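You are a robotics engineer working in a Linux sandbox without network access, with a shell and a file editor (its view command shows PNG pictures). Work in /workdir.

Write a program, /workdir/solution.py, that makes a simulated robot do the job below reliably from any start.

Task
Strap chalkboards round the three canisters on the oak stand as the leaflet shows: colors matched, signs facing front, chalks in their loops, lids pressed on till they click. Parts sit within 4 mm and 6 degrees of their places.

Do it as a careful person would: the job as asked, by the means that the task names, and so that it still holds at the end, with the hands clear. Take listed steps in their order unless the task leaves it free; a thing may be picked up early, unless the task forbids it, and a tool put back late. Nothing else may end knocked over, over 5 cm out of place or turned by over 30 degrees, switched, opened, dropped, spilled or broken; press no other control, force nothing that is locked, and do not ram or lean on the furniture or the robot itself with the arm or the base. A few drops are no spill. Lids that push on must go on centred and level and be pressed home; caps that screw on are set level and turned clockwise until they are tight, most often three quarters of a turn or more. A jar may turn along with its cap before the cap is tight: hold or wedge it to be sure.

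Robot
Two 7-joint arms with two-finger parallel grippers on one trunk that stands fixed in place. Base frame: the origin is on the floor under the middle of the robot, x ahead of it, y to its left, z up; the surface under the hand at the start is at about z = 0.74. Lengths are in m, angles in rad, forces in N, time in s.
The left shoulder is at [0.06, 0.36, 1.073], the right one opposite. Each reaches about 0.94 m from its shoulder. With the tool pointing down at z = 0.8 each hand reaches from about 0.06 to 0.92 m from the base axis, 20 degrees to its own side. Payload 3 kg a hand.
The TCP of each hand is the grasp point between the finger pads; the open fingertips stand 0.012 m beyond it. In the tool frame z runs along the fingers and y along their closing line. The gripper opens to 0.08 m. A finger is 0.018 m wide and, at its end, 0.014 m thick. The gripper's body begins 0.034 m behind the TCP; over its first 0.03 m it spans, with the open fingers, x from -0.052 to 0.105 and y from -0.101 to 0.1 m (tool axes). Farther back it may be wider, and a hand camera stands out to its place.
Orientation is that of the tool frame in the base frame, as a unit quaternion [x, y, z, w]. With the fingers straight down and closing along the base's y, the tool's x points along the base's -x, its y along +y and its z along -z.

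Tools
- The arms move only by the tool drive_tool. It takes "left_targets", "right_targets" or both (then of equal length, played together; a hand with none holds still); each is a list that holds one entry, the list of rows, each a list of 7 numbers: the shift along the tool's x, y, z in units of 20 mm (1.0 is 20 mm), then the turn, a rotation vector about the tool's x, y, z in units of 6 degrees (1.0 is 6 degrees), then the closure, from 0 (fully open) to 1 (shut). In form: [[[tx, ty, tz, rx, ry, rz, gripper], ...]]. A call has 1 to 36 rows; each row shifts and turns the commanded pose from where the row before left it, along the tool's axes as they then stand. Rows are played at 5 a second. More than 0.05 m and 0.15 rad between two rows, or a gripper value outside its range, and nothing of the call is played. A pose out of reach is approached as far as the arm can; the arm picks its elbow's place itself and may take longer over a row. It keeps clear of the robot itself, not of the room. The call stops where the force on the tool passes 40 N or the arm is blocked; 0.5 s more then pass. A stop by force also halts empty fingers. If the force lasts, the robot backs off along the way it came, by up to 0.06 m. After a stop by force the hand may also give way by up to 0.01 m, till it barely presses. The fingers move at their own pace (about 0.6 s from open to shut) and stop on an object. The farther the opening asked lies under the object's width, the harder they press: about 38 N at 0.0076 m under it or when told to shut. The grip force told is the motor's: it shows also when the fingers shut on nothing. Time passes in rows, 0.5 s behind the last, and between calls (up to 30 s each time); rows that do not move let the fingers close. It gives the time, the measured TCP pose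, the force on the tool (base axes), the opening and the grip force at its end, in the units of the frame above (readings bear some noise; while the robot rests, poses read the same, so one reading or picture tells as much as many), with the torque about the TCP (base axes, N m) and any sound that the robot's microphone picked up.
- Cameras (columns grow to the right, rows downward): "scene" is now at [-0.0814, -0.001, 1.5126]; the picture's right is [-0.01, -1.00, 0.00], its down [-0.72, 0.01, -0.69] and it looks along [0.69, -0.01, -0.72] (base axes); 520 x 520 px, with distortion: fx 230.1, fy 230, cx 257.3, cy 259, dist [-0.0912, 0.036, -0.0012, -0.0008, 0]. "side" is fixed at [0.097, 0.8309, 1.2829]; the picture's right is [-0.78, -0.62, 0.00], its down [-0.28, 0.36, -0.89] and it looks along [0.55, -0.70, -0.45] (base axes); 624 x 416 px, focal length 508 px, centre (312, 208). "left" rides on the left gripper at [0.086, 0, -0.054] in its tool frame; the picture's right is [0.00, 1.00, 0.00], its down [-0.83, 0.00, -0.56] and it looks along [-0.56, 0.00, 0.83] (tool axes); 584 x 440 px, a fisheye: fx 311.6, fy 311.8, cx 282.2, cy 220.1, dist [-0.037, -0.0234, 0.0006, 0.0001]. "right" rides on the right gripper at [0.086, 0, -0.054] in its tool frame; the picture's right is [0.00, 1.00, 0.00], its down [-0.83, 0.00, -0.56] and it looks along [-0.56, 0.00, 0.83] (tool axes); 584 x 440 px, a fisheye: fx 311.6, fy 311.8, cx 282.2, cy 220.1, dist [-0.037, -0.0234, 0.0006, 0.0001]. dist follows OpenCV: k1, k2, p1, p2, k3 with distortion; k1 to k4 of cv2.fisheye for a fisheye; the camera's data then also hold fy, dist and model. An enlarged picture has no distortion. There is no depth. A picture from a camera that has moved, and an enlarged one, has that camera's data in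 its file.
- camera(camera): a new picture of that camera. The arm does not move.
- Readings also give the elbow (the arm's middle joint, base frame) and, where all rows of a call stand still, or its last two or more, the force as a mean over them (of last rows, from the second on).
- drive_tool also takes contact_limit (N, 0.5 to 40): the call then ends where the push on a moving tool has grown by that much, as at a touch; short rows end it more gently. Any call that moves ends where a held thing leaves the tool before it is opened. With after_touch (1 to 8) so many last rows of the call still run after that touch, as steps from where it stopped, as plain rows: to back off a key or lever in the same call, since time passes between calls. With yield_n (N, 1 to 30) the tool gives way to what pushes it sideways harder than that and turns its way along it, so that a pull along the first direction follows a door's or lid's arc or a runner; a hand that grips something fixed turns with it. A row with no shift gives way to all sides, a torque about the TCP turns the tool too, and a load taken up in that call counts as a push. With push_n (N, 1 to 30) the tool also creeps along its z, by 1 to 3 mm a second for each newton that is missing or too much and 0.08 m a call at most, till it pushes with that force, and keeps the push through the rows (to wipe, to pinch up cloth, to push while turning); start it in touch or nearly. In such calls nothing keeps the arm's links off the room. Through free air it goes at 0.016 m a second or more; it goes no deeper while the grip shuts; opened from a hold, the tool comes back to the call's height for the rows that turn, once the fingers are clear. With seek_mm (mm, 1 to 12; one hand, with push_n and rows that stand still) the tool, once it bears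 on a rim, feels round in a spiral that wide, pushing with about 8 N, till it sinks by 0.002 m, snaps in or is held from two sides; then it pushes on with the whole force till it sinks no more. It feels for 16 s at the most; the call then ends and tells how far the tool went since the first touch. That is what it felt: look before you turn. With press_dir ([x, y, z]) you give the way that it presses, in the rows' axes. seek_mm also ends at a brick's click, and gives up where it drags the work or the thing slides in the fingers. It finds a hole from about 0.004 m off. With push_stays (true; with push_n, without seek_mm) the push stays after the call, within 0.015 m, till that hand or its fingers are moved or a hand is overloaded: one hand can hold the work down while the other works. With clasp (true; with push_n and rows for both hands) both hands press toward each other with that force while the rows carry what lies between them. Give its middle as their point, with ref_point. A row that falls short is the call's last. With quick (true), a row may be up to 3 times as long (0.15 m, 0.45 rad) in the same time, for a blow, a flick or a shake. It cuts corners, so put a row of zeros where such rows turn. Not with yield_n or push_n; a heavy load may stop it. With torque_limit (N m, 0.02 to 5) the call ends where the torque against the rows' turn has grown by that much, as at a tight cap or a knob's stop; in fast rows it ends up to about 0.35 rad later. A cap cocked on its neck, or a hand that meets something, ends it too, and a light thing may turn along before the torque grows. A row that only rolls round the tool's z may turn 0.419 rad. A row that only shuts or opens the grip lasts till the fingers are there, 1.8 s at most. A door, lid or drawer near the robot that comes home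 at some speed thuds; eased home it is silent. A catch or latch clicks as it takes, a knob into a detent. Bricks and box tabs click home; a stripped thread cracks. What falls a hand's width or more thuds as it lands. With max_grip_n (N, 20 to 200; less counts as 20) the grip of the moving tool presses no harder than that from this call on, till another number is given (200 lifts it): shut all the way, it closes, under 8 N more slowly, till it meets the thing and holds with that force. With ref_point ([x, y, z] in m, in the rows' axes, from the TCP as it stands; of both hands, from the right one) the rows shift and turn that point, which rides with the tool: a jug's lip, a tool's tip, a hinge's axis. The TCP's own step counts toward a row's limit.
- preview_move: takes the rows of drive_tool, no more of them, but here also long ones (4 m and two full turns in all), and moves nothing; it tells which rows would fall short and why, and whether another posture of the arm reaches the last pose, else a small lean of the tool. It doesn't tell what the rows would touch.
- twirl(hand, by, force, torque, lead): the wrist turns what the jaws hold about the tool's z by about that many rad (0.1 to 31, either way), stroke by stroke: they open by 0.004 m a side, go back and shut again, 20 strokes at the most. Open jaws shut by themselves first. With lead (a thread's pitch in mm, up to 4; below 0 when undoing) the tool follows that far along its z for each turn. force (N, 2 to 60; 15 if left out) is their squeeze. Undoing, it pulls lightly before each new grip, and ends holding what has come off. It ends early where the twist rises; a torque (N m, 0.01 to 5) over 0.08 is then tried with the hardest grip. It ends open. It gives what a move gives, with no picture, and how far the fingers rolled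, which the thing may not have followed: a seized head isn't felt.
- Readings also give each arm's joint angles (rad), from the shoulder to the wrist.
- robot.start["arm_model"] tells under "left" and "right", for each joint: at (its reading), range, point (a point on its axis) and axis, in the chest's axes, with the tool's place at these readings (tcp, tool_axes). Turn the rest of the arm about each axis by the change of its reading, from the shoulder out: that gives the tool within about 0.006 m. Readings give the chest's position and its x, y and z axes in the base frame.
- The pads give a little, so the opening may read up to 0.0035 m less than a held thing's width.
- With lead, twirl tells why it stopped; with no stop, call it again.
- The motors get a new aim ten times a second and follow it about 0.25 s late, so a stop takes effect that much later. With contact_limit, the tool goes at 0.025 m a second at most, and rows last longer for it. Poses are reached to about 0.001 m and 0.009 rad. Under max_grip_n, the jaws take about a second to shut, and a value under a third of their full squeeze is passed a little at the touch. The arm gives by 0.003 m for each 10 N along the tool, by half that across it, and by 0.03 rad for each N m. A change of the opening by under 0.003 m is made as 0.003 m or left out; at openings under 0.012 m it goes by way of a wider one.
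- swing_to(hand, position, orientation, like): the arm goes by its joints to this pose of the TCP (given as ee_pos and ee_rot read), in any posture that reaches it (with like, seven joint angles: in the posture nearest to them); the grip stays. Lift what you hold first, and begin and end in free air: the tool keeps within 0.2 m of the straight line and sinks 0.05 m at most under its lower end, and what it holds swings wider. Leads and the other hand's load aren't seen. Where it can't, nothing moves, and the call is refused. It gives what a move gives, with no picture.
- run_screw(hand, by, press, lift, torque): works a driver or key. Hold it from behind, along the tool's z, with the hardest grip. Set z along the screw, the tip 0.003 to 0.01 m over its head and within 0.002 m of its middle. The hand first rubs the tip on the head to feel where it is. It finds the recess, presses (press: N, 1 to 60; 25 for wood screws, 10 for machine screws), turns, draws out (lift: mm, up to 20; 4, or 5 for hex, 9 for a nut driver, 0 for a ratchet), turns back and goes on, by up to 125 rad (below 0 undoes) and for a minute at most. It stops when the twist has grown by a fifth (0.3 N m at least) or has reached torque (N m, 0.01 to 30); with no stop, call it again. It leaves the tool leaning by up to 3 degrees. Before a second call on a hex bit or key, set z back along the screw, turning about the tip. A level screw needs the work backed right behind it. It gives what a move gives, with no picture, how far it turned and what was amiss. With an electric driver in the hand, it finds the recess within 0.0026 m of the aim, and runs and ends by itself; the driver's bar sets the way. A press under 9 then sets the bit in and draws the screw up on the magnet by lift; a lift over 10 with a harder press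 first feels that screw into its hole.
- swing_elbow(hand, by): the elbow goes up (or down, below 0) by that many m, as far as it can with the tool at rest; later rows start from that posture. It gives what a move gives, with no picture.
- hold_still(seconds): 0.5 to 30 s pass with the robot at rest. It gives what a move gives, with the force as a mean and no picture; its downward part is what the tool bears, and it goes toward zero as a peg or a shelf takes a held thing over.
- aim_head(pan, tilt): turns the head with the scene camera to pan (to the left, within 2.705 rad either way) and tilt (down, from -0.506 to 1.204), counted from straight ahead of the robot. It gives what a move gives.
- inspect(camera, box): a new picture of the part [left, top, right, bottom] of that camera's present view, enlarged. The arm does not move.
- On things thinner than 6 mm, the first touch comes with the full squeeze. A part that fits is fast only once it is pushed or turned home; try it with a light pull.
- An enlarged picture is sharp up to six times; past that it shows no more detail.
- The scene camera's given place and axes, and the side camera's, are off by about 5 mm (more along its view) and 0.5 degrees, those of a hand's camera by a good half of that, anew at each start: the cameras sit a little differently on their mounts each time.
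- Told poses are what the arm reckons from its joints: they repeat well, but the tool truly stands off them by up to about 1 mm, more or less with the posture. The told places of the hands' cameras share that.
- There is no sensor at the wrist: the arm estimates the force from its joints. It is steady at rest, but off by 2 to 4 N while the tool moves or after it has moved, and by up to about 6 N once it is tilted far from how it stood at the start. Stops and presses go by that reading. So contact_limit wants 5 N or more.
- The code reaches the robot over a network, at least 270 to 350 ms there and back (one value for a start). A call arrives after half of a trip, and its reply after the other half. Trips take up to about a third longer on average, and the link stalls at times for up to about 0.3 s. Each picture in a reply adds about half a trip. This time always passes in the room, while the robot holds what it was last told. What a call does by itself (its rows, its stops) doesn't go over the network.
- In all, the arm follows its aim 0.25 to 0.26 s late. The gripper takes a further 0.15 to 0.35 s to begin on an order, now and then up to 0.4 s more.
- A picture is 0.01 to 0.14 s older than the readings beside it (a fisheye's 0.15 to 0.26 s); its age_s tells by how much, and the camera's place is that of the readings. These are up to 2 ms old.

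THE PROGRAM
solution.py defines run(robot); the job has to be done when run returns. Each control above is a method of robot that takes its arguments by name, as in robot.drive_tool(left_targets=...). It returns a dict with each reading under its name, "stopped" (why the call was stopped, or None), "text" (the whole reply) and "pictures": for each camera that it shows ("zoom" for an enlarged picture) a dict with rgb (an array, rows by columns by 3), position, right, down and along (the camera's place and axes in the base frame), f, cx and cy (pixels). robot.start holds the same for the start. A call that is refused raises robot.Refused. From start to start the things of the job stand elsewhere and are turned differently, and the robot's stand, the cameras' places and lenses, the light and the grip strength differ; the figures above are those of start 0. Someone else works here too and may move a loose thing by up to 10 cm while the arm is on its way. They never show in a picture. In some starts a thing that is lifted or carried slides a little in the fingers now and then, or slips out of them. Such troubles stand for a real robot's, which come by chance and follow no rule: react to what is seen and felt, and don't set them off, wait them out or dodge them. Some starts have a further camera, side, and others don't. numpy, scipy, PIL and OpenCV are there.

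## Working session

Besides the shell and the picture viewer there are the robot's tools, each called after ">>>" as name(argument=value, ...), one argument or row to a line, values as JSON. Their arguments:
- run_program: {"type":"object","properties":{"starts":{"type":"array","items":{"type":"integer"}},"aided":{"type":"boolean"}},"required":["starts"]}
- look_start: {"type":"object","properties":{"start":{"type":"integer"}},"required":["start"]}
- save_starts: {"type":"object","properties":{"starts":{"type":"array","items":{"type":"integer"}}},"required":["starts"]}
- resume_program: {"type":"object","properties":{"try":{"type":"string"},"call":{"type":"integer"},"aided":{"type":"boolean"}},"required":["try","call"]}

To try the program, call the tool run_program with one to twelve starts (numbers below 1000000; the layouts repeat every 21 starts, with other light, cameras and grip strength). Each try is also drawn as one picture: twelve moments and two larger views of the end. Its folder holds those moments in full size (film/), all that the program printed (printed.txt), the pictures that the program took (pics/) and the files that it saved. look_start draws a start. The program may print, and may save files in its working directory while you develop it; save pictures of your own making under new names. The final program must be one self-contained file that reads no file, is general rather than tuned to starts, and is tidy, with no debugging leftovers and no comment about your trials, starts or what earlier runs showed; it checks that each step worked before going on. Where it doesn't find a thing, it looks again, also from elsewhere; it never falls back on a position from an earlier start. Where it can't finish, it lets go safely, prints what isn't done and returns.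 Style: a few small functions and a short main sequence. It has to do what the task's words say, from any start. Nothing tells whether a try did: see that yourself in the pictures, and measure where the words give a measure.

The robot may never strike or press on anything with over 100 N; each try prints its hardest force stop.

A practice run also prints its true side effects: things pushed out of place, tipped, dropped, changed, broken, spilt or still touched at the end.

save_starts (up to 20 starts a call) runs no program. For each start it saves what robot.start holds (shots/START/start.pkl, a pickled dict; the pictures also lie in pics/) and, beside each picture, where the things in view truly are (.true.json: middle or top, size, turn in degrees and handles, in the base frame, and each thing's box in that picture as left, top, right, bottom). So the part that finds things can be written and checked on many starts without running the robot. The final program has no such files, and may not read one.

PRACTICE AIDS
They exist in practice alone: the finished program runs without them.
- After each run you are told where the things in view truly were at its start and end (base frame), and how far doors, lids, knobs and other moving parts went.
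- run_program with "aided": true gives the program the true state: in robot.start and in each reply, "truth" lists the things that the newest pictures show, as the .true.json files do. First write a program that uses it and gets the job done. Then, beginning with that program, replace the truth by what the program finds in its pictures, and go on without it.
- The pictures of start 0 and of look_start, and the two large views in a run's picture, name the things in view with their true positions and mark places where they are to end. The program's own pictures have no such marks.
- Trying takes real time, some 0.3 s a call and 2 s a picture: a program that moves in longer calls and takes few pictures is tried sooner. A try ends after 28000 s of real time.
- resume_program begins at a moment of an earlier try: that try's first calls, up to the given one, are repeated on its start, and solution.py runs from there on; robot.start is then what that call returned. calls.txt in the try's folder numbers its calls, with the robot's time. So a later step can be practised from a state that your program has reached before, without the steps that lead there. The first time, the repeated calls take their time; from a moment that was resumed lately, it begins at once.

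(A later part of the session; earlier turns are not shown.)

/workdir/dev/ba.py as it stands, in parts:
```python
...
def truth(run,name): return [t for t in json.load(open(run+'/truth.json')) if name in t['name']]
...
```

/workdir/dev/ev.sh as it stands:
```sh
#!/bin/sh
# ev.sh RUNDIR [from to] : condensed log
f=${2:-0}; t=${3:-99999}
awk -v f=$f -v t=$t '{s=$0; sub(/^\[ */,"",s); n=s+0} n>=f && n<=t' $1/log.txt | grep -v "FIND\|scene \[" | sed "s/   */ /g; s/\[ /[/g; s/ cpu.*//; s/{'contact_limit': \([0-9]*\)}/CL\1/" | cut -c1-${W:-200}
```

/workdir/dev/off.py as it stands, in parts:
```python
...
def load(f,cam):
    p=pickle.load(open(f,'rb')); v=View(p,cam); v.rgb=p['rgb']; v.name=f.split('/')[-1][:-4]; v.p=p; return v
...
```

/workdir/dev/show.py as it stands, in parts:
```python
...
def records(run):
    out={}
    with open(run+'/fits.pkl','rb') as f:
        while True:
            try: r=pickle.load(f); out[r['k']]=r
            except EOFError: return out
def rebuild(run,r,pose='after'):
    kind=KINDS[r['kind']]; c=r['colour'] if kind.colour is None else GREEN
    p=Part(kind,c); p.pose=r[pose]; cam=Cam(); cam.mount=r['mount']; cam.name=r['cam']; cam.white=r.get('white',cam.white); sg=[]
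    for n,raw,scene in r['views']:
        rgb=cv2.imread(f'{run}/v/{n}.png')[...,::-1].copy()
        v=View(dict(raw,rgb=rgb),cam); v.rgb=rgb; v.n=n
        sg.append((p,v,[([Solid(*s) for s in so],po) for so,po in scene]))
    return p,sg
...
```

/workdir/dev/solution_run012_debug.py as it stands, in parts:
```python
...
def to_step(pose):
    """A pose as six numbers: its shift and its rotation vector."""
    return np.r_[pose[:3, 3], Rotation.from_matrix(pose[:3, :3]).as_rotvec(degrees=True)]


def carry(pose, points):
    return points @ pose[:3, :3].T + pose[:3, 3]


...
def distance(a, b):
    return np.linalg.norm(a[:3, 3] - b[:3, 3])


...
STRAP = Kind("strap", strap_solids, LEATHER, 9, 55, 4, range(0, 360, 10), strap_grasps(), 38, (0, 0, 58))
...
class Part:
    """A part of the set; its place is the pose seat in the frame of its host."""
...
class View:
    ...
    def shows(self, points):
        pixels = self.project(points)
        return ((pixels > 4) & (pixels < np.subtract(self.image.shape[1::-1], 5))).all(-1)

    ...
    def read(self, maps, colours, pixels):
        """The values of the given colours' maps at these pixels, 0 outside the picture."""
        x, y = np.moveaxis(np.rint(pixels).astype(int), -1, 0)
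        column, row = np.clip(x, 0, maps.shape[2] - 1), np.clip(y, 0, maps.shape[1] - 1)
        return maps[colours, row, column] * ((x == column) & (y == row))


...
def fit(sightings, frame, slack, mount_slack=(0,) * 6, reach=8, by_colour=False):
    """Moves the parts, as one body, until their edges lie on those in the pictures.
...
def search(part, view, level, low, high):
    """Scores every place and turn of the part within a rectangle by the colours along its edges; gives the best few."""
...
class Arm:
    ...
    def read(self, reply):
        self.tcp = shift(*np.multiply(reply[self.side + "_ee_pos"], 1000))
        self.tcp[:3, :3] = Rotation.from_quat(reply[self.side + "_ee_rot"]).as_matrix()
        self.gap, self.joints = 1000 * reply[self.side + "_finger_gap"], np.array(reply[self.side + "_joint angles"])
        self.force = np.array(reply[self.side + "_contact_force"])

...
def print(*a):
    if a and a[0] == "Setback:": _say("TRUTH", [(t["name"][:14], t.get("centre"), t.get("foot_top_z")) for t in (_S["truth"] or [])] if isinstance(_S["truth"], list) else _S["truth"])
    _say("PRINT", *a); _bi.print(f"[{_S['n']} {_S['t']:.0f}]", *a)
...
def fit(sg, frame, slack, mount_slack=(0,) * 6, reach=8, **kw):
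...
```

View /tmp/b.png

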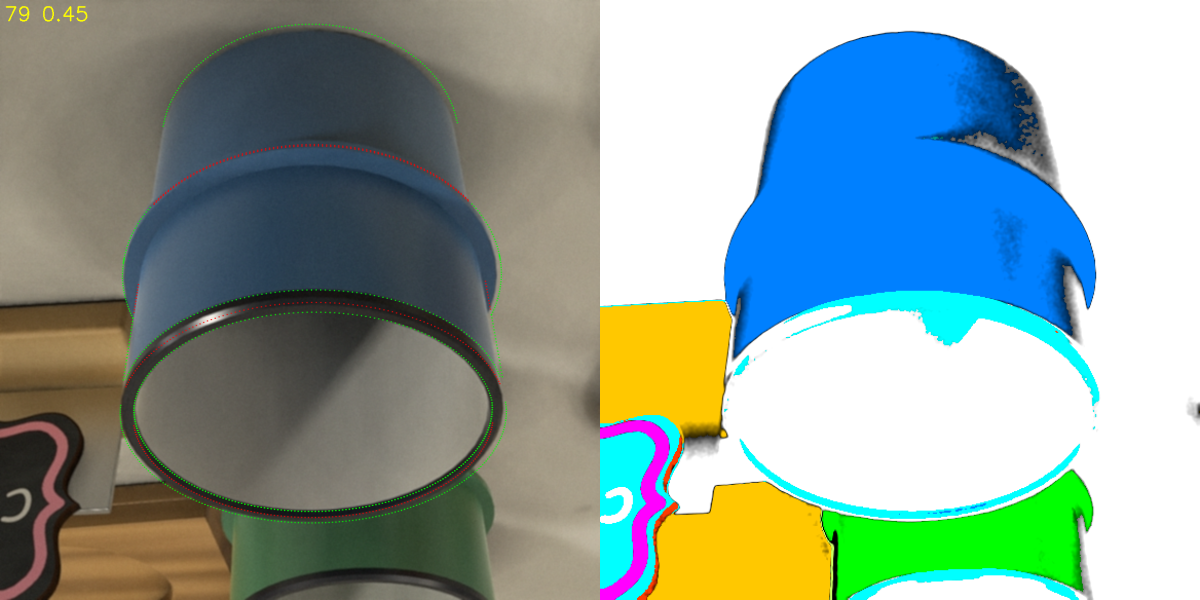

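```bash
cd /workdir && python3 -c "
import cv2,numpy as np
a=cv2.imread('runs/013_start17/pics/000_scene.png'); b=cv2.imread('runs/013_start17/pics/000_side.png'); print(a.shape,b.shape)
h=760; f=lambda i:cv2.resize(i,(int(i.shape[1]*h/i.shape[0]),h),interpolation=cv2.INTER_CUBIC)
cv2.imwrite('/tmp/a.png',np.hstack([f(a),f(b)]))"; cat runs/013_start17/pics/000_scene.json | head -c 1500; ls shots/17/pics; python3 -c "
import json; d=json.load(open('/workdir/shots/17/pics/000_scene.true.json')); print({k:v for k,v in d.items() if k!='things'}); print(d['things'][:2])"
```

```text
(520, 520, 3) (416, 624, 3)
{"position": [-0.076, -0.0083, 1.5236], "right": [-0.0936, -0.9956, 0.0], "down": [-0.6267, 0.0589, -0.7771], "along": [0.7736, -0.0727, -0.6294], "f": 232.8, "cx": 257.3, "cy": 259.0, "fy": 232.7, "dist": [-0.0912, 0.036, -0.0012, -0.0008, 0], "model": "radial", "age_s": 0.02}000_left.json
000_left.png
000_left.true.json
000_right.json
000_right.png
000_right.true.json
000_scene.json
000_scene.png
000_scene.true.json
000_side.json
000_side.png
000_side.true.json
{'time_s': 0.0}
[{'name': 'oak stand', 'centre': [0.752, -0.135, 0.758], 'size': [0.372, 0.12, 0.036], 'yaw': 73.0, 'tilt': 0, 'foot_top_z': [0.74, 0.776], 'box': [226, 260, 306, 288]}, {'name': 'green enamel canister', 'centre': [0.695, 0.126, 0.785], 'size': [0.089, 0.089, 0.09], 'yaw': -85.0, 'tilt': 0, 'foot_top_z': [0.74, 0.83], 'box': [200, 266, 221, 291]}]
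```

View /tmp/a.png

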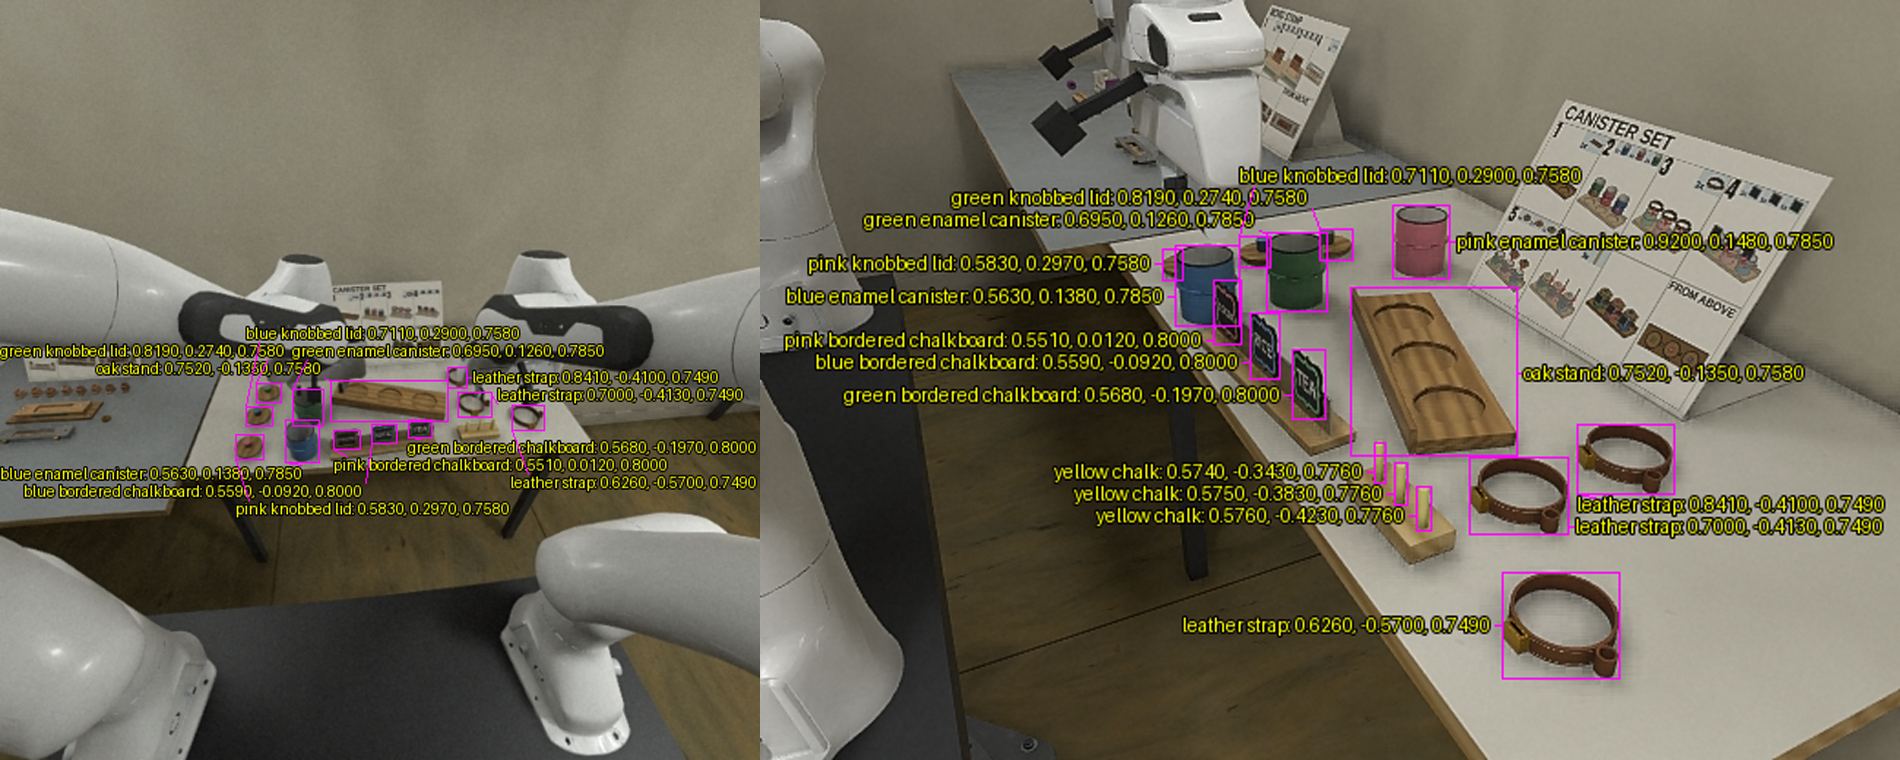

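```bash
cd /workdir && cat > /tmp/l.py <<'E'
import cv2,numpy as np,pickle,sys
sys.path.insert(0,'/workdir/dev'); from layouts import truth
ims=[]
for s in range(20):
    d=pickle.load(open(f'/workdir/shots/{s}/start.pkl','rb'))['pictures']
    st=[t for t in truth(s) if 'stand' in t['name']][0]['centre']
    p=d.get('side') or d['scene']
    # top-down rectification of the table plane round the stand
    X,Y=np.meshgrid(st[0]+np.linspace(.33,-.07,200),st[1]+np.linspace(.38,-.38,380),indexing='ij')
    P=np.stack([X,Y,X*0+.74],-1)-p['position']; c=P@np.array([p['right'],p['down'],p['along']]).T
    u=c[...,:2]/c[...,2:]
    if 'dist' in p:
        r2=(u**2).sum(-1,keepdims=True); u=u*(1+p['dist'][0]*r2+p['dist'][1]*r2**2)
    im=cv2.remap(p['rgb'],(u[...,0]*p['f']+p['cx']).astype('f'),(u[...,1]*p['f']+p['cy']).astype('f'),cv2.INTER_CUBIC).copy()
    for x in (.1,.15,.2): y=int((.33-x)/.4*200); im[y,::6]=(255,0,0)
    cv2.putText(im,str(s),(3,195),0,.7,(255,255,0),2); ims.append(im)
cv2.imwrite('/tmp/a.png',np.vstack([np.hstack(ims[i:i+4]) for i in range(0,20,4)])[...,::-1])
E
python3 /tmp/l.py
```

```text
(no output)
```

View /tmp/a.png

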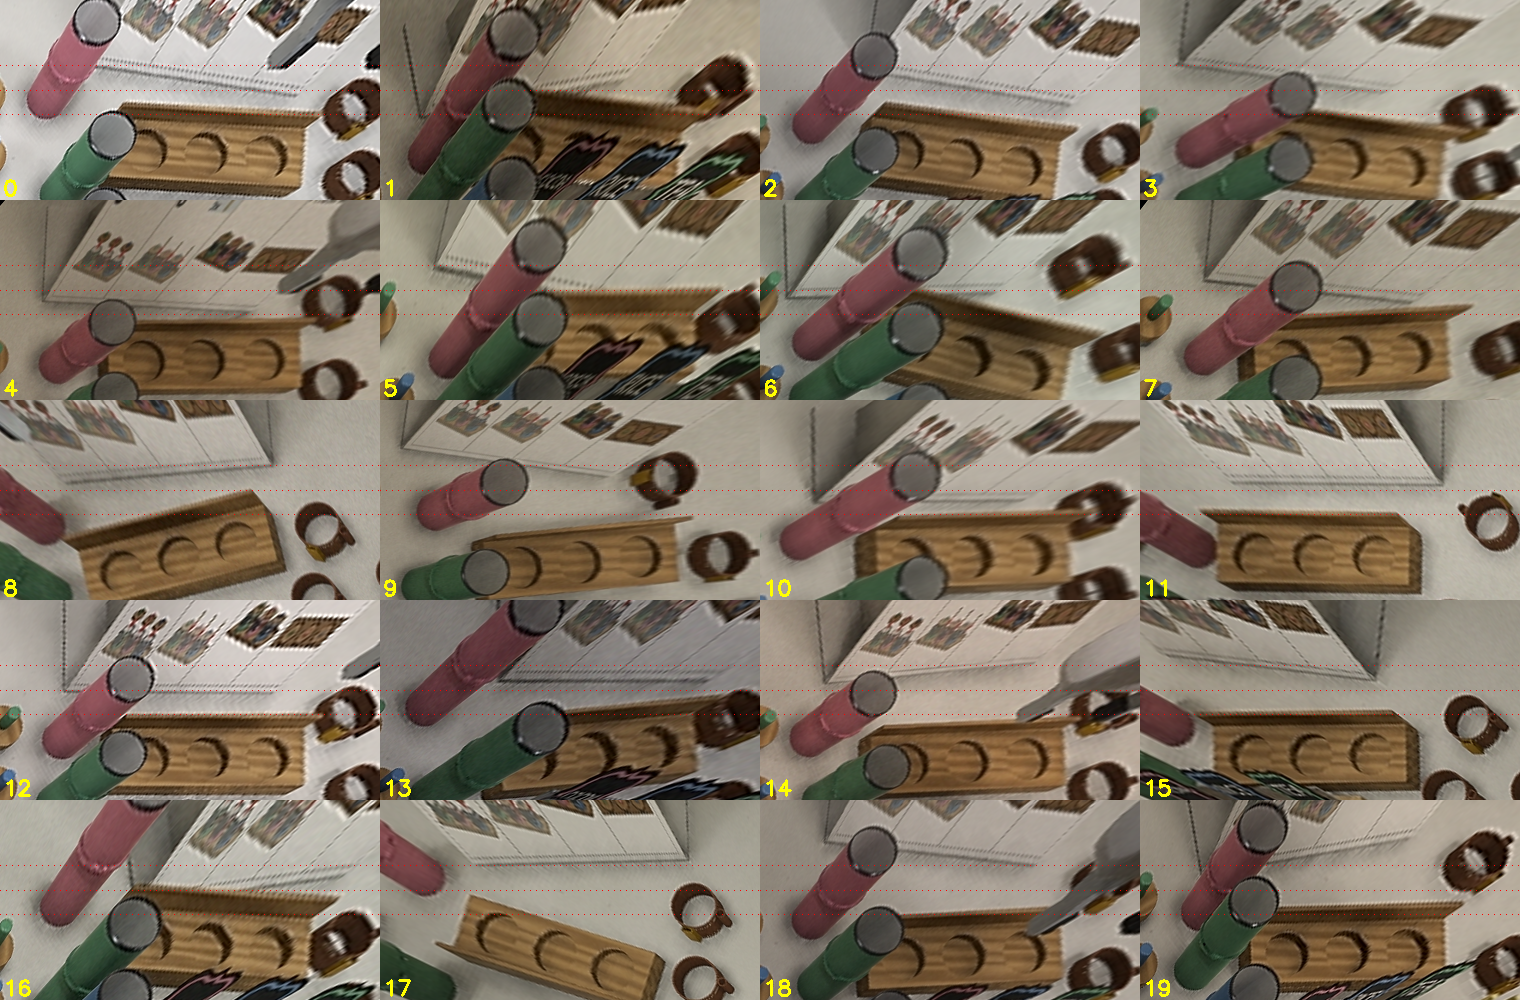

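```bash
cd /workdir && for s in 0 1 2 4 6 7 8 9 13 20; do echo "== $s"; grep "PRINT\|MISFIT\|LOWER False\|PLAN_PART\|MEASURE_IN\|heard" runs/012_start$s/log.txt | python3 -c "
import sys,re,numpy as np
o=[]
for l in sys.stdin:
    n=l[1:4].strip(); l=l[12:].strip()
    if l.startswith('PLAN'):
        m=re.match(r'PLAN_PART (\w+) ?\(?(\w?).* cost (\S+) (\w)\w* \((.*?), (.*?)\) on (\S+)',l); o.append('\n' if len(o)>0 and m[2]=='g' and m[1]!=last else ''); last=m[1]; o.append(f' | {n} {m[1][:6]}-{m[2]} {m[4]}{m[6]}'+('' if m[7]!='None' else '>T'))
    elif l.startswith('MISFIT'): o.append(' m'+l.split()[3][:3])
    elif l.startswith('LOWER'): o.append(' CATCH%.0f'%float(re.findall(r'[-\d.]+',l.split('off')[1])[2]))
    elif l.startswith('MEAS'):
        v=np.array(re.search(r'\[(.*)\]',l)[1].split(),float)
        if abs(v[[0,2]]).max()>1.3 or abs(v[3:]).max()>2: o.append(' SLID'+str(v.round(1).tolist()).replace(' ',''))
    elif l.startswith('PRINT'): o.append(' !!'+('SLIP' if 'left the tool' in l else l[15:][-28:]))
    elif 'heard' in l: o.append(' ('+re.search(r'heard[^\']*',l)[0][7:30]+')')
print(''.join(o))"; done
```

```text
== 0
 | 45 canist-g l0 m0.9 | 66 canist-p l-26 !!SLIP | 79 canist-p l-18 m0.8 | 101 canist-b l-18 m1.5
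 | 126 strap-g r26 SLID[-0.4,0.5,0.2,-0.2,-3.4,-0.1] m0.9 | 149 strap-p r10 m1.7 | 172 strap-b r0>T | 194 strap-b r0 m0.3
 | 214 chalkb-g l0 m1.9 | 236 chalkb-p l0 m2.2 | 262 chalkb-b r0 m2.1
 | 284 lid-g l-26 (snap) m0.3 | 307 lid-p l-10 (snap) m0.9 | 330 lid-b l-26 (snap) m0.8
 | 356 chalk-g l-10 m1.1 | 378 chalk-p r-10 m0.9 | 398 chalk-b r0 m1.4 !!s complete.
== 1
 | 45 canist-g l0 m0.6 | 65 canist-p l-10 m1.1 | 85 canist-b r-18 SLID[-2.0,0.6,0.3,-1.0,0.9,-1.1] m1.4
 | 107 strap-g r10 | 130 strap-g l0 m0.9 | 149 strap-p r10 m0.7 | 174 strap-b r26 m1.3
 | 196 chalkb-g l0 m2.0 | 217 chalkb-p l0 m1.9 | 239 chalkb-b r0 !!is not where it was set down | 261 chalkb-b r0 !!is not where it was set down | 282 chalkb-b r0 m1.7
 | 307 lid-g l-10 (snap) m0.5 | 333 lid-p l-10 (snap) m0.4 | 355 lid-b l-26 (thud) !!SLIP | 369 lid-b l-26 SLID[1.6,0.2,3.4,-0.0,-0.3,0.0] (snap) m0.9
 | 393 chalk-g l-10 m1.4 | 415 chalk-p r-10 m1.5 | 438 chalk-b r0 m1.1 !!s complete.
== 2
 | 46 canist-g r-10 SLID[-2.9,1.6,-0.2,-1.3,0.6,-1.7] m1.0 | 67 canist-p l-26>T | 89 canist-p r0 SLID[-1.9,1.0,-0.2,-1.2,-0.0,-1.2] m1.0 | 107 canist-b r0 SLID[-2.0,1.5,-0.4,-0.7,0.8,-1.3] m0.7
 | 128 strap-g r0 m0.8 | 149 strap-p r0 m0.8 | 168 strap-b r0 m1.0
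 | 193 chalkb-g r0 m0.9 | 214 chalkb-p r0 m1.0 | 235 chalkb-b r0 m1.3
 | 258 lid-g l-26 (snap) m0.3 | 280 lid-p r-26 (snap) m1.0 | 304 lid-b l0>T | 325 lid-b r0 (snap) m1.0
 | 348 chalk-g r-10 m1.2 | 371 chalk-p r0 m1.4 | 392 chalk-b r0 m1.2 !!s complete.
== 4
 | 45 canist-g l0 m0.7 | 66 canist-p l-18 m1.1 | 85 canist-b r0 m0.7
 | 106 strap-g r10 m1.0 | 124 strap-p r18 m0.4 | 146 strap-b r0 m0.4
 | 164 chalkb-g l0 m2.3 | 187 chalkb-p r0 m2.2 | 211 chalkb-b r0 m1.5
 | 234 lid-g l-10 (snap) m0.5 | 261 lid-p l-18 (snap) m0.5 | 284 lid-b l0>T | 306 lid-b r0 (snap) m0.7
 | 328 chalk-g r-10 m1.6 | 349 chalk-p r0 m1.1 | 367 chalk-b r0 m1.1 !!s complete.
== 6
 | 45 canist-g l0 SLID[-0.0,-1.0,1.5,0.8,-0.0,0.0] m0.9 | 66 canist-p l0 !!nk) is not where it was seen | 74 canist-p l0 m1.3 | 94 canist-b r0 m0.8
 | 113 strap-g r0 m0.2 | 134 strap-p r0 m0.8 | 156 strap-b r18 m0.9
 | 180 chalkb-g l0 m1.3 | 208 chalkb-p r0 m2.0 | 230 chalkb-b r0 m1.8
 | 253 lid-g l-10 (thud) !!SLIP | 266 lid-g l-10 (snap) m0.6 | 291 lid-p l-10 !!SLIP | 304 lid-p l-10 (snap) m0.5 | 328 lid-b l-26 (snap) m0.4
 | 353 chalk-g r0 m1.3 | 375 chalk-p r0 m0.5 | 395 chalk-b r0 m1.4 !!s complete.
== 7
 | 45 canist-g l0 m0.6 | 70 canist-p l-10 m0.5 | 90 canist-b r-18 CATCH6 CATCH3 m1.2
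 | 125 strap-g r18 | 147 strap-g l10 m0.9 | 165 strap-p r10 SLID[-0.4,0.4,0.6,-0.1,-2.6,0.3] m1.6 | 188 strap-b r10 m0.6
 | 210 chalkb-g l0 CATCH5 SLID[-0.0,-0.1,5.6,0.1,0.0,0.1] m2.0 | 242 chalkb-p l-10 m2.2 | 266 chalkb-b r0 m2.2
 | 287 lid-g l-26 (snap) m0.9 | 311 lid-p l-18 (snap) m0.6 | 336 lid-b l34 (snap) m0.5
 | 360 chalk-g l-10 m0.9 | 378 chalk-p r-18 m1.7 | 403 chalk-b r-10 m1.0 !!s complete.
== 8
 | 45 canist-g r0 SLID[-1.5,1.3,-0.0,-0.6,0.0,-1.0] m1.1 | 65 canist-p l-26 m1.4 | 84 canist-b r0 CATCH6 m0.9
 | 113 strap-g r0 m0.8 | 138 strap-p r0 !!SLIP | 152 strap-p r0 SLID[0.0,-0.2,0.3,-0.1,-3.4,0.0] m0.8 | 173 strap-b r0 m0.6
 | 192 chalkb-g r0 m1.3 | 212 chalkb-p r0 m1.1 | 237 chalkb-b r0 !!is not where it was set down | 262 chalkb-b r0 CATCH3 m1.1
 | 289 lid-g l-18 (snap) m0.6 | 315 lid-p r0 (snap) m0.7 | 339 lid-b r-26 (snap) m0.5
 | 366 chalk-g r0 m0.8 | 387 chalk-p r0 m2.1 | 405 chalk-b r0 m0.8 !!s complete.
== 9
 | 46 canist-g l0 m0.8 | 67 canist-p l-10 m0.8 | 87 canist-b r0 m0.9
 | 110 strap-g r0 m0.6 | 131 strap-p r0 m0.4 | 153 strap-b r10 SLID[2.0,0.5,0.8,-0.3,0.4,0.6] m0.9
 | 175 chalkb-g l0 m1.9 | 197 chalkb-p r0 m1.7 | 219 chalkb-b r0 m2.3
 | 244 lid-g l-10 (snap) m0.8 | 268 lid-p l-10 (snap) m1.0 | 294 lid-b l0>T | 313 lid-b r0 (snap) m1.6
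 | 337 chalk-g r0 m1.1 | 359 chalk-p r0 m1.5 | 380 chalk-b r0 m0.9 !!s complete.
== 13
 | 45 canist-g l-18 m0.6 | 65 canist-p l-42 m1.0 | 86 canist-b r0 m0.9
 | 108 strap-g r10 m0.8 | 132 strap-p r0 m1.0 | 153 strap-b r-18 !!ue) is not where it was seen | 161 strap-b r0 m0.3
 | 185 chalkb-g r-10 m3.5 | 206 chalkb-g r-10 !!is not where it was set down | 233 chalkb-g r-10 m1.9 | 257 chalkb-p r0 m2.0 | 284 chalkb-b r0 m1.9
 | 306 lid-g l-26 (snap) m0.3 | 329 lid-p r-18 (snap) m0.6 | 356 lid-b l0>T | 377 lid-b r-10 (snap) m1.0
 | 397 chalk-g r-18 m1.3 | 418 chalk-p r-10 m0.9 | 439 chalk-b r-10 m1.2 !!s complete.
== 20
 | 45 canist-g l0 m0.5 | 63 canist-p l-10 m0.7 | 85 canist-b r-10 m0.8
 | 110 strap-g r18 m0.9 | 132 strap-p r0>T | 153 strap-p r0 !!the right arm fell short !! would not go into its place | 180 strap-p r0 m0.9 | 201 strap-b r-10 m1.2
 | 220 chalkb-g l0 m1.4 | 241 chalkb-p l0 m2.1 | 262 chalkb-b r0 m2.1
 | 284 lid-g l0 (snap) m0.9 | 307 lid-p l-10 (snap) m1.0 | 330 lid-b l-18 (snap) m1.2
 | 355 chalk-g l0 SLID[0.0,-0.8,1.9,-0.0,-0.3,-0.0] m0.6 | 376 chalk-p r-10 m0.7 | 397 chalk-b r0 m1.0 !!s complete.
```

```bash
cd /workdir && cat > dev/yaws.py <<'E'
import sys,re,numpy as np
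for run in sys.argv[1:]:
    L=open(run+'/log.txt').read().split('\n'); st=None; out={}
    for l in L:
        m=re.search(r'fit#\d+ (\w+) ?\(?(\w*)\)? (left|right) .*share (\S+) .* at \[(.*)\]',l)
        if l[13:].startswith('PLAN_PART'): stage=l[13:].split()[1]
        if m:
            v=np.array(m[5].split(),float)
            if m[1]=='stand': st=v[5]
            if m[1]=='strap' and 799<v[2]<805: out.setdefault(m[2],[]).append('%s:%.1f'%(stage[0]+stage[-1],v[5]-st))
    print(run[5:],' | '.join(c[0]+' '+' '.join(v) for c,v in out.items()))
E
python3 dev/yaws.py runs/012_start{0,1,2,4,6,7,8,9,13,20}
```

```text
012_start0 g sp:-0.1 cd:-0.2 ck:-0.3 | p sp:0.1 cd:0.3 ck:0.4 | b sp:0.0 cd:-0.7 ck:-0.5
012_start1 g sp:-0.2 sp:-0.1 sp:0.3 cd:0.3 ck:0.2 | p sp:-0.3 cd:-0.0 ck:1.2 | b sp:0.3 cd:0.5 cd:-0.2 cd:-0.2 ck:-0.5
012_start2 g sp:-1.2 cd:-1.8 ck:-1.7 | p sp:-0.5 cd:-0.3 ck:-0.5 | b sp:-0.8 cd:-0.4 ck:-0.8
012_start4 g sp:-0.9 cd:-0.7 ck:-0.3 | p sp:-0.6 cd:-0.4 ck:-0.5 | b sp:-0.2 cd:-0.1 ck:-0.6
012_start6 g sp:-0.3 cd:-0.4 ck:0.1 | p sp:0.4 cd:0.1 ck:-0.5 | b sp:0.3 cd:0.3 ck:0.2
012_start7 g sp:-0.7 sp:-0.8 sp:0.1 cd:0.2 cd:-0.2 ck:-0.6 | p sp:-0.4 cd:0.4 ck:1.5 | b sp:-0.5 cd:-0.6 ck:-1.5
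012_start8 g sp:-0.3 cd:-0.2 ck:-0.0 | p sp:0.0 cd:0.1 ck:-0.3 | b sp:0.3 cd:0.3 cd:0.3 cd:0.3 ck:0.4
012_start9 g sp:-0.8 cd:-0.9 ck:-1.0 | p sp:-0.2 cd:-0.2 ck:-0.6 | b sp:-0.5 cd:-0.7 ck:-0.7
012_start13 g sp:0.0 cd:-0.0 cd:0.1 cd:-0.6 ck:-0.3 | p sp:-1.1 cd:3.6 ck:3.8 | b sp:-0.1 cd:-0.4 ck:-0.4
012_start20 g sp:-0.3 cd:0.4 ck:1.0 | p sp:0.5 cd:0.6 ck:-0.5 | b sp:-0.1 cd:-0.2 ck:-0.0
```

```bash
cd /workdir && W=170 dev/ev.sh runs/012_start13 140 232 | grep -v "TRUTH\|SURVEY\|SWING\|30[01].* 700\|-70[01]" | awk '!/fit#/ || !seen[$1]++' | cut -c1-170 | head -90
```

```text
[140 326.9] drive r 5 [740.9 -634.5 798.8] F [-0.6 -0.3 -0.7] gap 16.0 
[141 332.2] drive r 22 [832.5 -194.5 875.3] F [-1.4 -1.1 -1.2] gap 16.0 [0.5 1.1 -0.5 0.9 0.5 1.2 1.5] 
[142 332.2] fit#253 strap (pink) right [142] share 0.99 moved [-0.06 -0.4 0.1 -0.18 -0.29 0.28] at [827.56 -139.93 859.79 -0.44 -0.49 -85.25]
[142 332.2] MEASURE_IN_HAND strap (pink) change [-0.06 -0.4 0.1 -0.18 -0.29 0.28]
[143 332.2] fit#254 canister (pink) right [143] share 0.90 moved [-0.6 -2.21 -1.46 0.3 -0.03 -0. ] at [823.56 -140.04 749.1 -0.35 -0.21 -84.93]
[144 335.2] drive r 4 [829.2 -194.7 858.1] F [-0.8 -1.8 0.4] gap 16.0 CL7 
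[145 340.4] drive r 22 [829.6 -194.5 816.3] F [-2.2 -1.7 3.5] gap 16.0 CL6 
[145 340.4] LOWER True off [0.69 -0.19 -0.07]
[146 342.5] drive r 5 [829.4 -195.4 814.2] F [-1. -2.7 -0.7] gap 28.8 
[147 344.4] drive r 5 [829.5 -195.2 868.3] F [-1.2 -1.5 0.3] gap 28.8 
[148 344.4] fit#255 strap (pink) right [148] share 0.91 moved [0.13 0.12 0.07 0.11 0.11 -0.24] at [824.69 -139.95 801.25 -0.01 -0.11 -85.41]
[148 344.4] MISFIT strap (pink) 1.01 [0.33 1.04 0.16 0.16 0.27 -0.48]
[153 352.6] PLAN_PART strap (blue) cost 9.9 right (22.3, -18) on canister (blue) goal [837.24 -255.14 801.9 0.08 0.2 -84.53]
[154 363.4] drive r 20 [854.2 -450. 817.7] F [-0.8 0.1 0.3] gap 33.9 [-0. 1. -0.1 1.2 0.5 0.7 -1. ] 
[155 363.4] fit#267 strap (blue) right [155] share 0.05 moved [2.15 1.81 -0.12 -0.04 -0.09 -3.4 ] at [902.78 -420.44 739.85 -0.18 0.06 -61.46]
[156 365.8] drive r 5 [854.3 -449.9 818.6] F [-1.7 -0.6 1. ] gap 33.9 
[157 367.7] drive r 5 [853.6 -449.8 873. ] F [-1.1 -0.8 0. ] gap 33.9 
[157 367.7] PRINT Setback: the strap (blue) is not where it was seen
[161 372.4] PLAN_PART strap (blue) cost 8.1 right (22.3, 0) on canister (blue) goal [837.24 -255.14 801.9 0.08 0.2 -84.53]
[162 383.8] drive r 20 [782.6 -416. 816. ] F [-1. 0.6 -0.4] gap 33.9 [0. 0.9 -0.1 1.4 0.1 0.8 -0.7] 
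[163 383.8] fit#285 strap (blue) right [163] share 0.86 moved [-0.03 0.09 -0.29 0.14 0.09 0.42] at [827.03 -387.01 739.67 0.14 0.02 -58.1 ]
[164 385.4] drive r 1 [782.9 -415.5 781.6] F [-0.5 0.2 1.2] gap 33.9 
[165 386.5] drive r 1 [782.7 -415.7 780.7] F [-1.3 -1. 0.5] gap 33.9 
[166 387.5] drive r 1 [782.6 -415.7 779.5] F [-1. 0.4 1.4] gap 33.9 
[167 388.6] drive r 1 [782. -415. 780.2] F [-1.6 -0.7 0.7] gap 33.9 
[168 390.6] drive r 6 [782.1 -415.1 754.5] F [-1.9 -2.1 -0.9] gap 33.9 CL7 
[169 392.9] drive r 5 [782.1 -415. 754.7] F [-1.8 -2.3 -0.7] gap 22.0 
[170 394.8] drive r 5 [782. -414.7 799.2] F [-0.2 -2.1 0. ] gap 22.0 
[171 398.1] drive r 12 [784.6 -260.6 875.1] F [-1.2 -2. -0.4] gap 22.0 [0.3 0.8 -0.2 1.4 0.2 1. -0.1] 
[172 398.1] fit#286 strap (blue) right [172] share 0.72 moved [-0.12 -0.94 0.08 0.13 -0.19 -0.24] at [837.56 -255.87 860.4 0.34 -0.17 -83.91]
[172 398.1] MEASURE_IN_HAND strap (blue) change [-0.12 -0.94 0.08 0.13 -0.19 -0.24]
[173 398.1] fit#290 canister (blue) right [173] share 0.65 moved [-1. -1.71 0.07 0.21 -0.07 -0.01] at [835.37 -254.14 749.98 0.2 -0.01 -84.53]
[174 401.4] drive r 4 [782.1 -257.9 858.6] F [-0.6 -1.9 -0.8] gap 22.0 CL7 
[175 402.4] drive r 1 [782.2 -257.9 858.9] F [-0.3 -1.9 -0.7] gap 22.0 CL7 
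[176 403.5] drive r 1 [782.2 -257.9 858.9] F [-0.4 -1.9 -0.7] gap 22.0 CL7 
[177 404.5] drive r 1 [782.5 -259.1 859. ] F [0. -1.2 -0.7] gap 22.0 CL7 
[178 409.7] drive r 22 [782.1 -258.6 816.4] F [-2. -0.6 1.3] gap 22.0 CL6 
[178 409.7] LOWER True off [-0.19 -0.19 -0.46]
[179 411.8] drive r 5 [782.4 -258.5 815.6] F [-1.9 -0.8 -0.8] gap 34.0 
[180 413.6] drive r 5 [781.8 -258.9 870.6] F [-0.5 -0.5 0. ] gap 34.0 
[181 413.6] fit#291 strap (blue) right [181] share 0.83 moved [-0.17 0.5 0.16 -0.04 0.28 0.11] at [835.58 -254.19 801.86 0.52 0.08 -84.38]
[181 413.6] MISFIT strap (blue) 0.38 [-0.04 0.34 -0.13 0.15 0.25 0.16]
[182 419.5] drive r 21 [299.3 -698.9 1098.7] F [0.1 -0.2 -1.2] gap 34.0 [-0.2 -0.6 -0.7 2.4 -0.4 1.2 -0.6] 
[185 419.5] PLAN_PART chalkboard (green) cost 0.8 right (3.6, -10) on strap (green) goal [760.35 -28.81 819.71 0.09 0.28 -84.51]
[186 427.2] drive r 20 [633.1 -190.3 883. ] F [0. 0. 1.4] gap 16.0 [0.3 0.4 -0. 2.2 -0.2 0.5 0.6] 
[188 431.0] drive r 12 [656.5 -196.5 892.8] F [-1. -1.3 -1.3] gap 16.0 [-0.2 0.5 0.5 2. -0.1 0.6 -1.2] 
[189 431.0] fit#302 chalkboard (green) right [187, 189] share 0.81 moved [-0.2 -0.42 -0.28 0.25 -0.13 -0. ] at [655.85 -195.62 799.67 0.56 -0.78 -99.37]
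[190 433.1] drive r 1 [655.8 -195.4 859.5] F [-0.5 -0.8 -0.2] gap 16.0 
[191 435.1] drive r 6 [655.5 -195.5 832.2] F [-0.3 -0.7 -0.1] gap 16.0 CL7 
[192 437.4] drive r 5 [655.5 -195.7 832.1] F [-0.4 -0.8 -0.1] gap 3.1 
[193 439.2] drive r 5 [655.9 -195.9 877.4] F [-0.3 -0.5 -1.1] gap 3.1 
[194 442.6] drive r 12 [753.6 -29.5 896.2] F [-1.1 -1.2 -0.5] gap 3.1 [0.1 0.9 0.4 1.2 -0.2 1. -1.2] 
[195 442.6] fit#303 chalkboard (green) right [195] share 0.76 moved [-0.06 0.3 0.01 -0.18 -0.29 0.02] at [753.11 -29.34 863.67 -0.03 0.47 -84.78]
[195 442.6] MEASURE_IN_HAND chalkboard (green) change [-0.06 0.3 0.01 -0.18 -0.29 0.02]
[196 442.6] fit#307 strap (green) right [196] share 0.76 moved [-1.38 -2.18 -0.17 0.14 -0.01 0.14] at [812.95 -22.28 801.15 0.19 0.17 -84.36]
[197 446.2] drive r 5 [758.1 -27.7 872. ] F [-1.9 -1. -0.1] gap 3.1 CL7 
[198 449.3] drive r 11 [758.8 -28.3 852.8] F [-0.2 -2.2 1.1] gap 3.1 CL6 
[198 449.3] LOWER True off [0.48 -0.38 0.85]
[199 451.3] drive r 5 [757.4 -27.6 853.9] F [-6.5 -3.5 5.1] gap 15.3 
[200 453.2] drive r 5 [758.8 -28.3 905.5] F [-0.2 -0.4 -0.3] gap 16.1 
[201 453.2] fit#308 chalkboard (green) right [201] share 0.80 moved [-0.4 2.82 -0.18 0.6 -0.12 0.13] at [761.46 -27.44 820.11 0.91 -0.61 -84.14]
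[201 453.2] MISFIT chalkboard (green) 3.54 [0. 3.46 0.68 0.96 -0.09 0.23]
[206 461.3] PLAN_PART chalkboard (green) cost 1.0 right (3.6, -10) on strap (green) goal [758.02 -27.78 819.42 0.19 0.17 -84.36]
[207 470.0] drive r 24 [738.9 -28.8 906.4] F [-0.3 0.4 0.1] gap 16.1 [0.4 0.7 0.1 1.5 -0.2 0.8 0.5] 
[209 473.8] drive r 12 [762.8 -29. 915.8] F [-1.1 -1. -0.4] gap 16.1 [0.1 0.9 0.5 1.2 -0.3 1.1 -1.1] 
[210 473.8] fit#319 chalkboard (green) right [208, 210] share 0.79 moved [0.02 -0.54 -0.45 0.35 -0.16 0.41] at [761.28 -27.83 819.69 1.07 -1.01 -84.5 ]
[211 476.0] drive r 1 [761.6 -28.4 880.6] F [-1.5 -1.7 -0.5] gap 16.1 
[212 477.1] drive r 1 [761.6 -28.5 879.9] F [-1.4 -0.4 -0.5] gap 16.1 
[213 478.2] drive r 1 [761.6 -28.4 879.9] F [-1.2 -0.5 -0.5] gap 16.1 
[214 479.2] drive r 1 [761.6 -27.4 878.8] F [-1.3 -1.3 0.5] gap 16.1 
[215 481.4] drive r 6 [760.7 -27.8 853.4] F [0.9 -0.1 2.2] gap 16.1 CL7 
[216 484.1] drive r 5 [760.6 -27.7 853.5] F [0.1 -0.8 2.2] gap 2.9 
[217 485.9] drive r 5 [760.4 -27.7 898. ] F [0. -0.5 -1.3] gap 2.9 
[218 487.4] drive r 3 [751. -29. 897.3] F [0.5 -1.2 -1.1] gap 2.9 
[219 487.4] fit#320 chalkboard (green) right [219] share 0.78 moved [0.08 0.15 0.16 -0.05 -0. -0.03] at [750.9 -29.1 863.41 0.1 -0.01 -84.2 ]
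[219 487.4] MEASURE_IN_HAND chalkboard (green) change [0.08 0.15 0.16 -0.05 -0. -0.03]
[220 487.4] fit#324 strap (green) right [220] share 0.82 moved [0.11 3.85 0.12 0.03 -0.02 0.11] at [816.8 -22.02 801.27 0.21 0.13 -84.25]
[221 491.4] drive r 6 [761.6 -27. 872.6] F [0. 0.1 -1.7] gap 2.9 CL7 
[222 492.4] drive r 1 [761.7 -27.2 872.8] F [0.1 0.1 -1.7] gap 2.9 CL7 
[223 493.4] drive r 1 [761.9 -27.2 873.8] F [-0.5 -0.2 -2. ] gap 2.9 CL7 
[224 494.5] drive r 1 [761.9 -27.3 873.6] F [-0.3 -0.3 -2.1] gap 2.9 CL7 
[225 497.7] drive r 11 [761.9 -27.7 854. ] F [-1.3 -1.2 0.7] gap 2.9 CL6 STOP row 11 (right hand): the force on the tool changed by as much as 
[225 497.7] LOWER True off [-0.07 -0.09 0.61]
[226 500.0] drive r 5 [761.8 -27.8 854.1] F [-1.5 -0.1 -1.4] gap 16.0 
[227 501.9] drive r 5 [761.8 -28.5 908.5] F [0.5 1.1 -2.5] gap 16.0 
[228 501.9] fit#325 chalkboard (green) right [228] share 0.42 moved [-1.08 -1.7 -0.01 -1.11 0.01 2.98] at [759.91 -26.89 820.1 -0.91 0.93 -81.2 ]
[228 501.9] PRINT Setback: the chalkboard (green) is not where it was set down
```

```bash
cd /workdir && cat > /tmp/w.py <<'E'
exec(open('/workdir/dev/show.py').read().split("if __name__")[0])
run='runs/012_start13'; R=records(run)
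p0=R[255]['after']; done=set()
for k,r in R.items():
    if 255<=k<=360 and r['cam']!='scene':
        _,sg=rebuild(run,r)
        for _,v,sc in sg:
            if v.n in done: continue
            done.add(v.n); p=Part(STRAP); p.pose=p0
            if v.shows(carry(p0,np.array([[0,-50,18.],[52,0,18]]))).any():
                sc=[(s,po) for s,po in sc if distance(po,p0)>5]
                s=fit([(p,v,sc)],p0,(4,4,1,1,1,4),reach=14); print(v.n,r['name'],'%.2f'%s,to_step(p.pose))
E
python3 /tmp/w.py; W=150 dev/ev.sh runs/012_start13 233 272 | grep drive | cut -c1-110
```

```text
148 strap (pink) 0.90 [ 824.71 -139.94  801.29    0.04   -0.1   -85.4 ]
172 strap (blue) 0.78 [ 824.1  -139.88  801.51   -0.39   -0.45  -85.25]
181 strap (blue) 0.76 [ 824.02 -139.95  801.49   -0.38   -0.27  -85.01]
270 chalkboard (pink) 0.76 [ 824.77 -138.99  801.4     0.27    0.75  -81.38]
271 strap (pink) 0.82 [ 824.87 -138.48  801.06   -0.3    -0.01  -80.7 ]
279 chalkboard (pink) 0.27 [ 824.12 -137.3   801.32    0.19   -0.03  -82.81]
[234 518.8] drive r 24 [735.4 -25.9 903.5] F [-0.6 0.3 1.3] gap 16.0 [0.4 0.8 0.2 1.4 -0.2 0.8 0.5] 
[236 522.6] drive r 12 [759.4 -26.4 912.5] F [0.6 -0.4 -1.2] gap 16.0 [0.1 0.9 0.5 1.2 -0.3 1.1 -1.1] 
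[238 524.8] drive r 1 [756.9 -26.3 878.7] F [-0.5 -0.7 -0.1] gap 16.0 
[239 526.0] drive r 1 [757.2 -26.1 878.8] F [-0.4 -0.5 0.4] gap 16.0 
[240 527.0] drive r 1 [757.4 -26.1 878.9] F [-0.5 -0.2 0.1] gap 16.0 
[241 528.1] drive r 1 [758.4 -27.3 878.4] F [0.4 0.4 -1.7] gap 16.0 
[242 530.1] drive r 6 [758.7 -26.8 852.9] F [-0.5 -0.2 0.1] gap 16.0 CL7 
[243 532.4] drive r 5 [758.7 -26.7 853.3] F [-0.7 0.7 0.3] gap 2.9 
[244 534.2] drive r 5 [758.2 -26.7 897.4] F [-1.2 0. -1. ] gap 2.9 
[245 535.7] drive r 3 [754. -27.8 896.8] F [-0.3 0.2 0.9] gap 2.9 
[248 539.4] drive r 5 [761.1 -26.3 873.2] F [-1.9 0.4 0.1] gap 2.9 CL7 
[249 542.4] drive r 11 [761. -25.7 853.4] F [-1. -0.9 3. ] gap 2.9 CL6 
[250 544.5] drive r 5 [761.1 -25.8 853.3] F [-1.7 0.1 4.3] gap 15.8 
[251 546.3] drive r 5 [761.1 -25.7 906.7] F [-0.9 -1.4 -1.1] gap 16.0 
[253 552.7] drive r 24 [298.1 -698.5 1098.9] F [0.5 -0.2 -0.7] gap 16.0 [-1. -0.4 0. 2.4 0. 1.1 -1. ] 
[258 563.1] drive r 25 [665.2 17.4 884. ] F [-0.2 -0.2 0.4] gap 16.0 [0.4 0.7 0.3 1.6 -0.4 0.7 1. ] 
[260 567.1] drive r 13 [689.4 11.8 891.9] F [-2.2 -0.4 -0.3] gap 16.0 [0.1 0.9 0.6 1.4 -0.5 1. -0.6] 
[262 569.2] drive r 1 [688.2 11.7 857.8] F [-0.8 0.8 0.3] gap 16.0 
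[263 570.2] drive r 1 [689.1 11.7 856.9] F [-1.2 1.6 0.6] gap 16.0 
[264 571.3] drive r 1 [689.1 11.8 857.1] F [-1.1 1.7 -0.2] gap 16.0 
[265 572.3] drive r 1 [689.1 11.8 856.9] F [-1.2 1.7 -0.2] gap 16.0 
[266 574.3] drive r 6 [690. 11.4 831.3] F [0.3 0.4 -0.1] gap 16.0 CL7 
[267 576.6] drive r 5 [690. 11.4 831.4] F [0.2 0.6 0. ] gap 3.5 
[268 578.5] drive r 5 [690.5 10.7 876.2] F [-0.8 0.1 -0.6] gap 3.5 
[269 581.7] drive r 11 [762.6 -145. 895.4] F [0.3 -0.4 -0.9] gap 3.5 [-0.1 0.9 0.6 1.4 -0.5 1.1 -1.1] 
[272 585.1] drive r 6 [771.1 -147. 872.3] F [-0.9 -1.1 0.2] gap 3.5 CL7 
```

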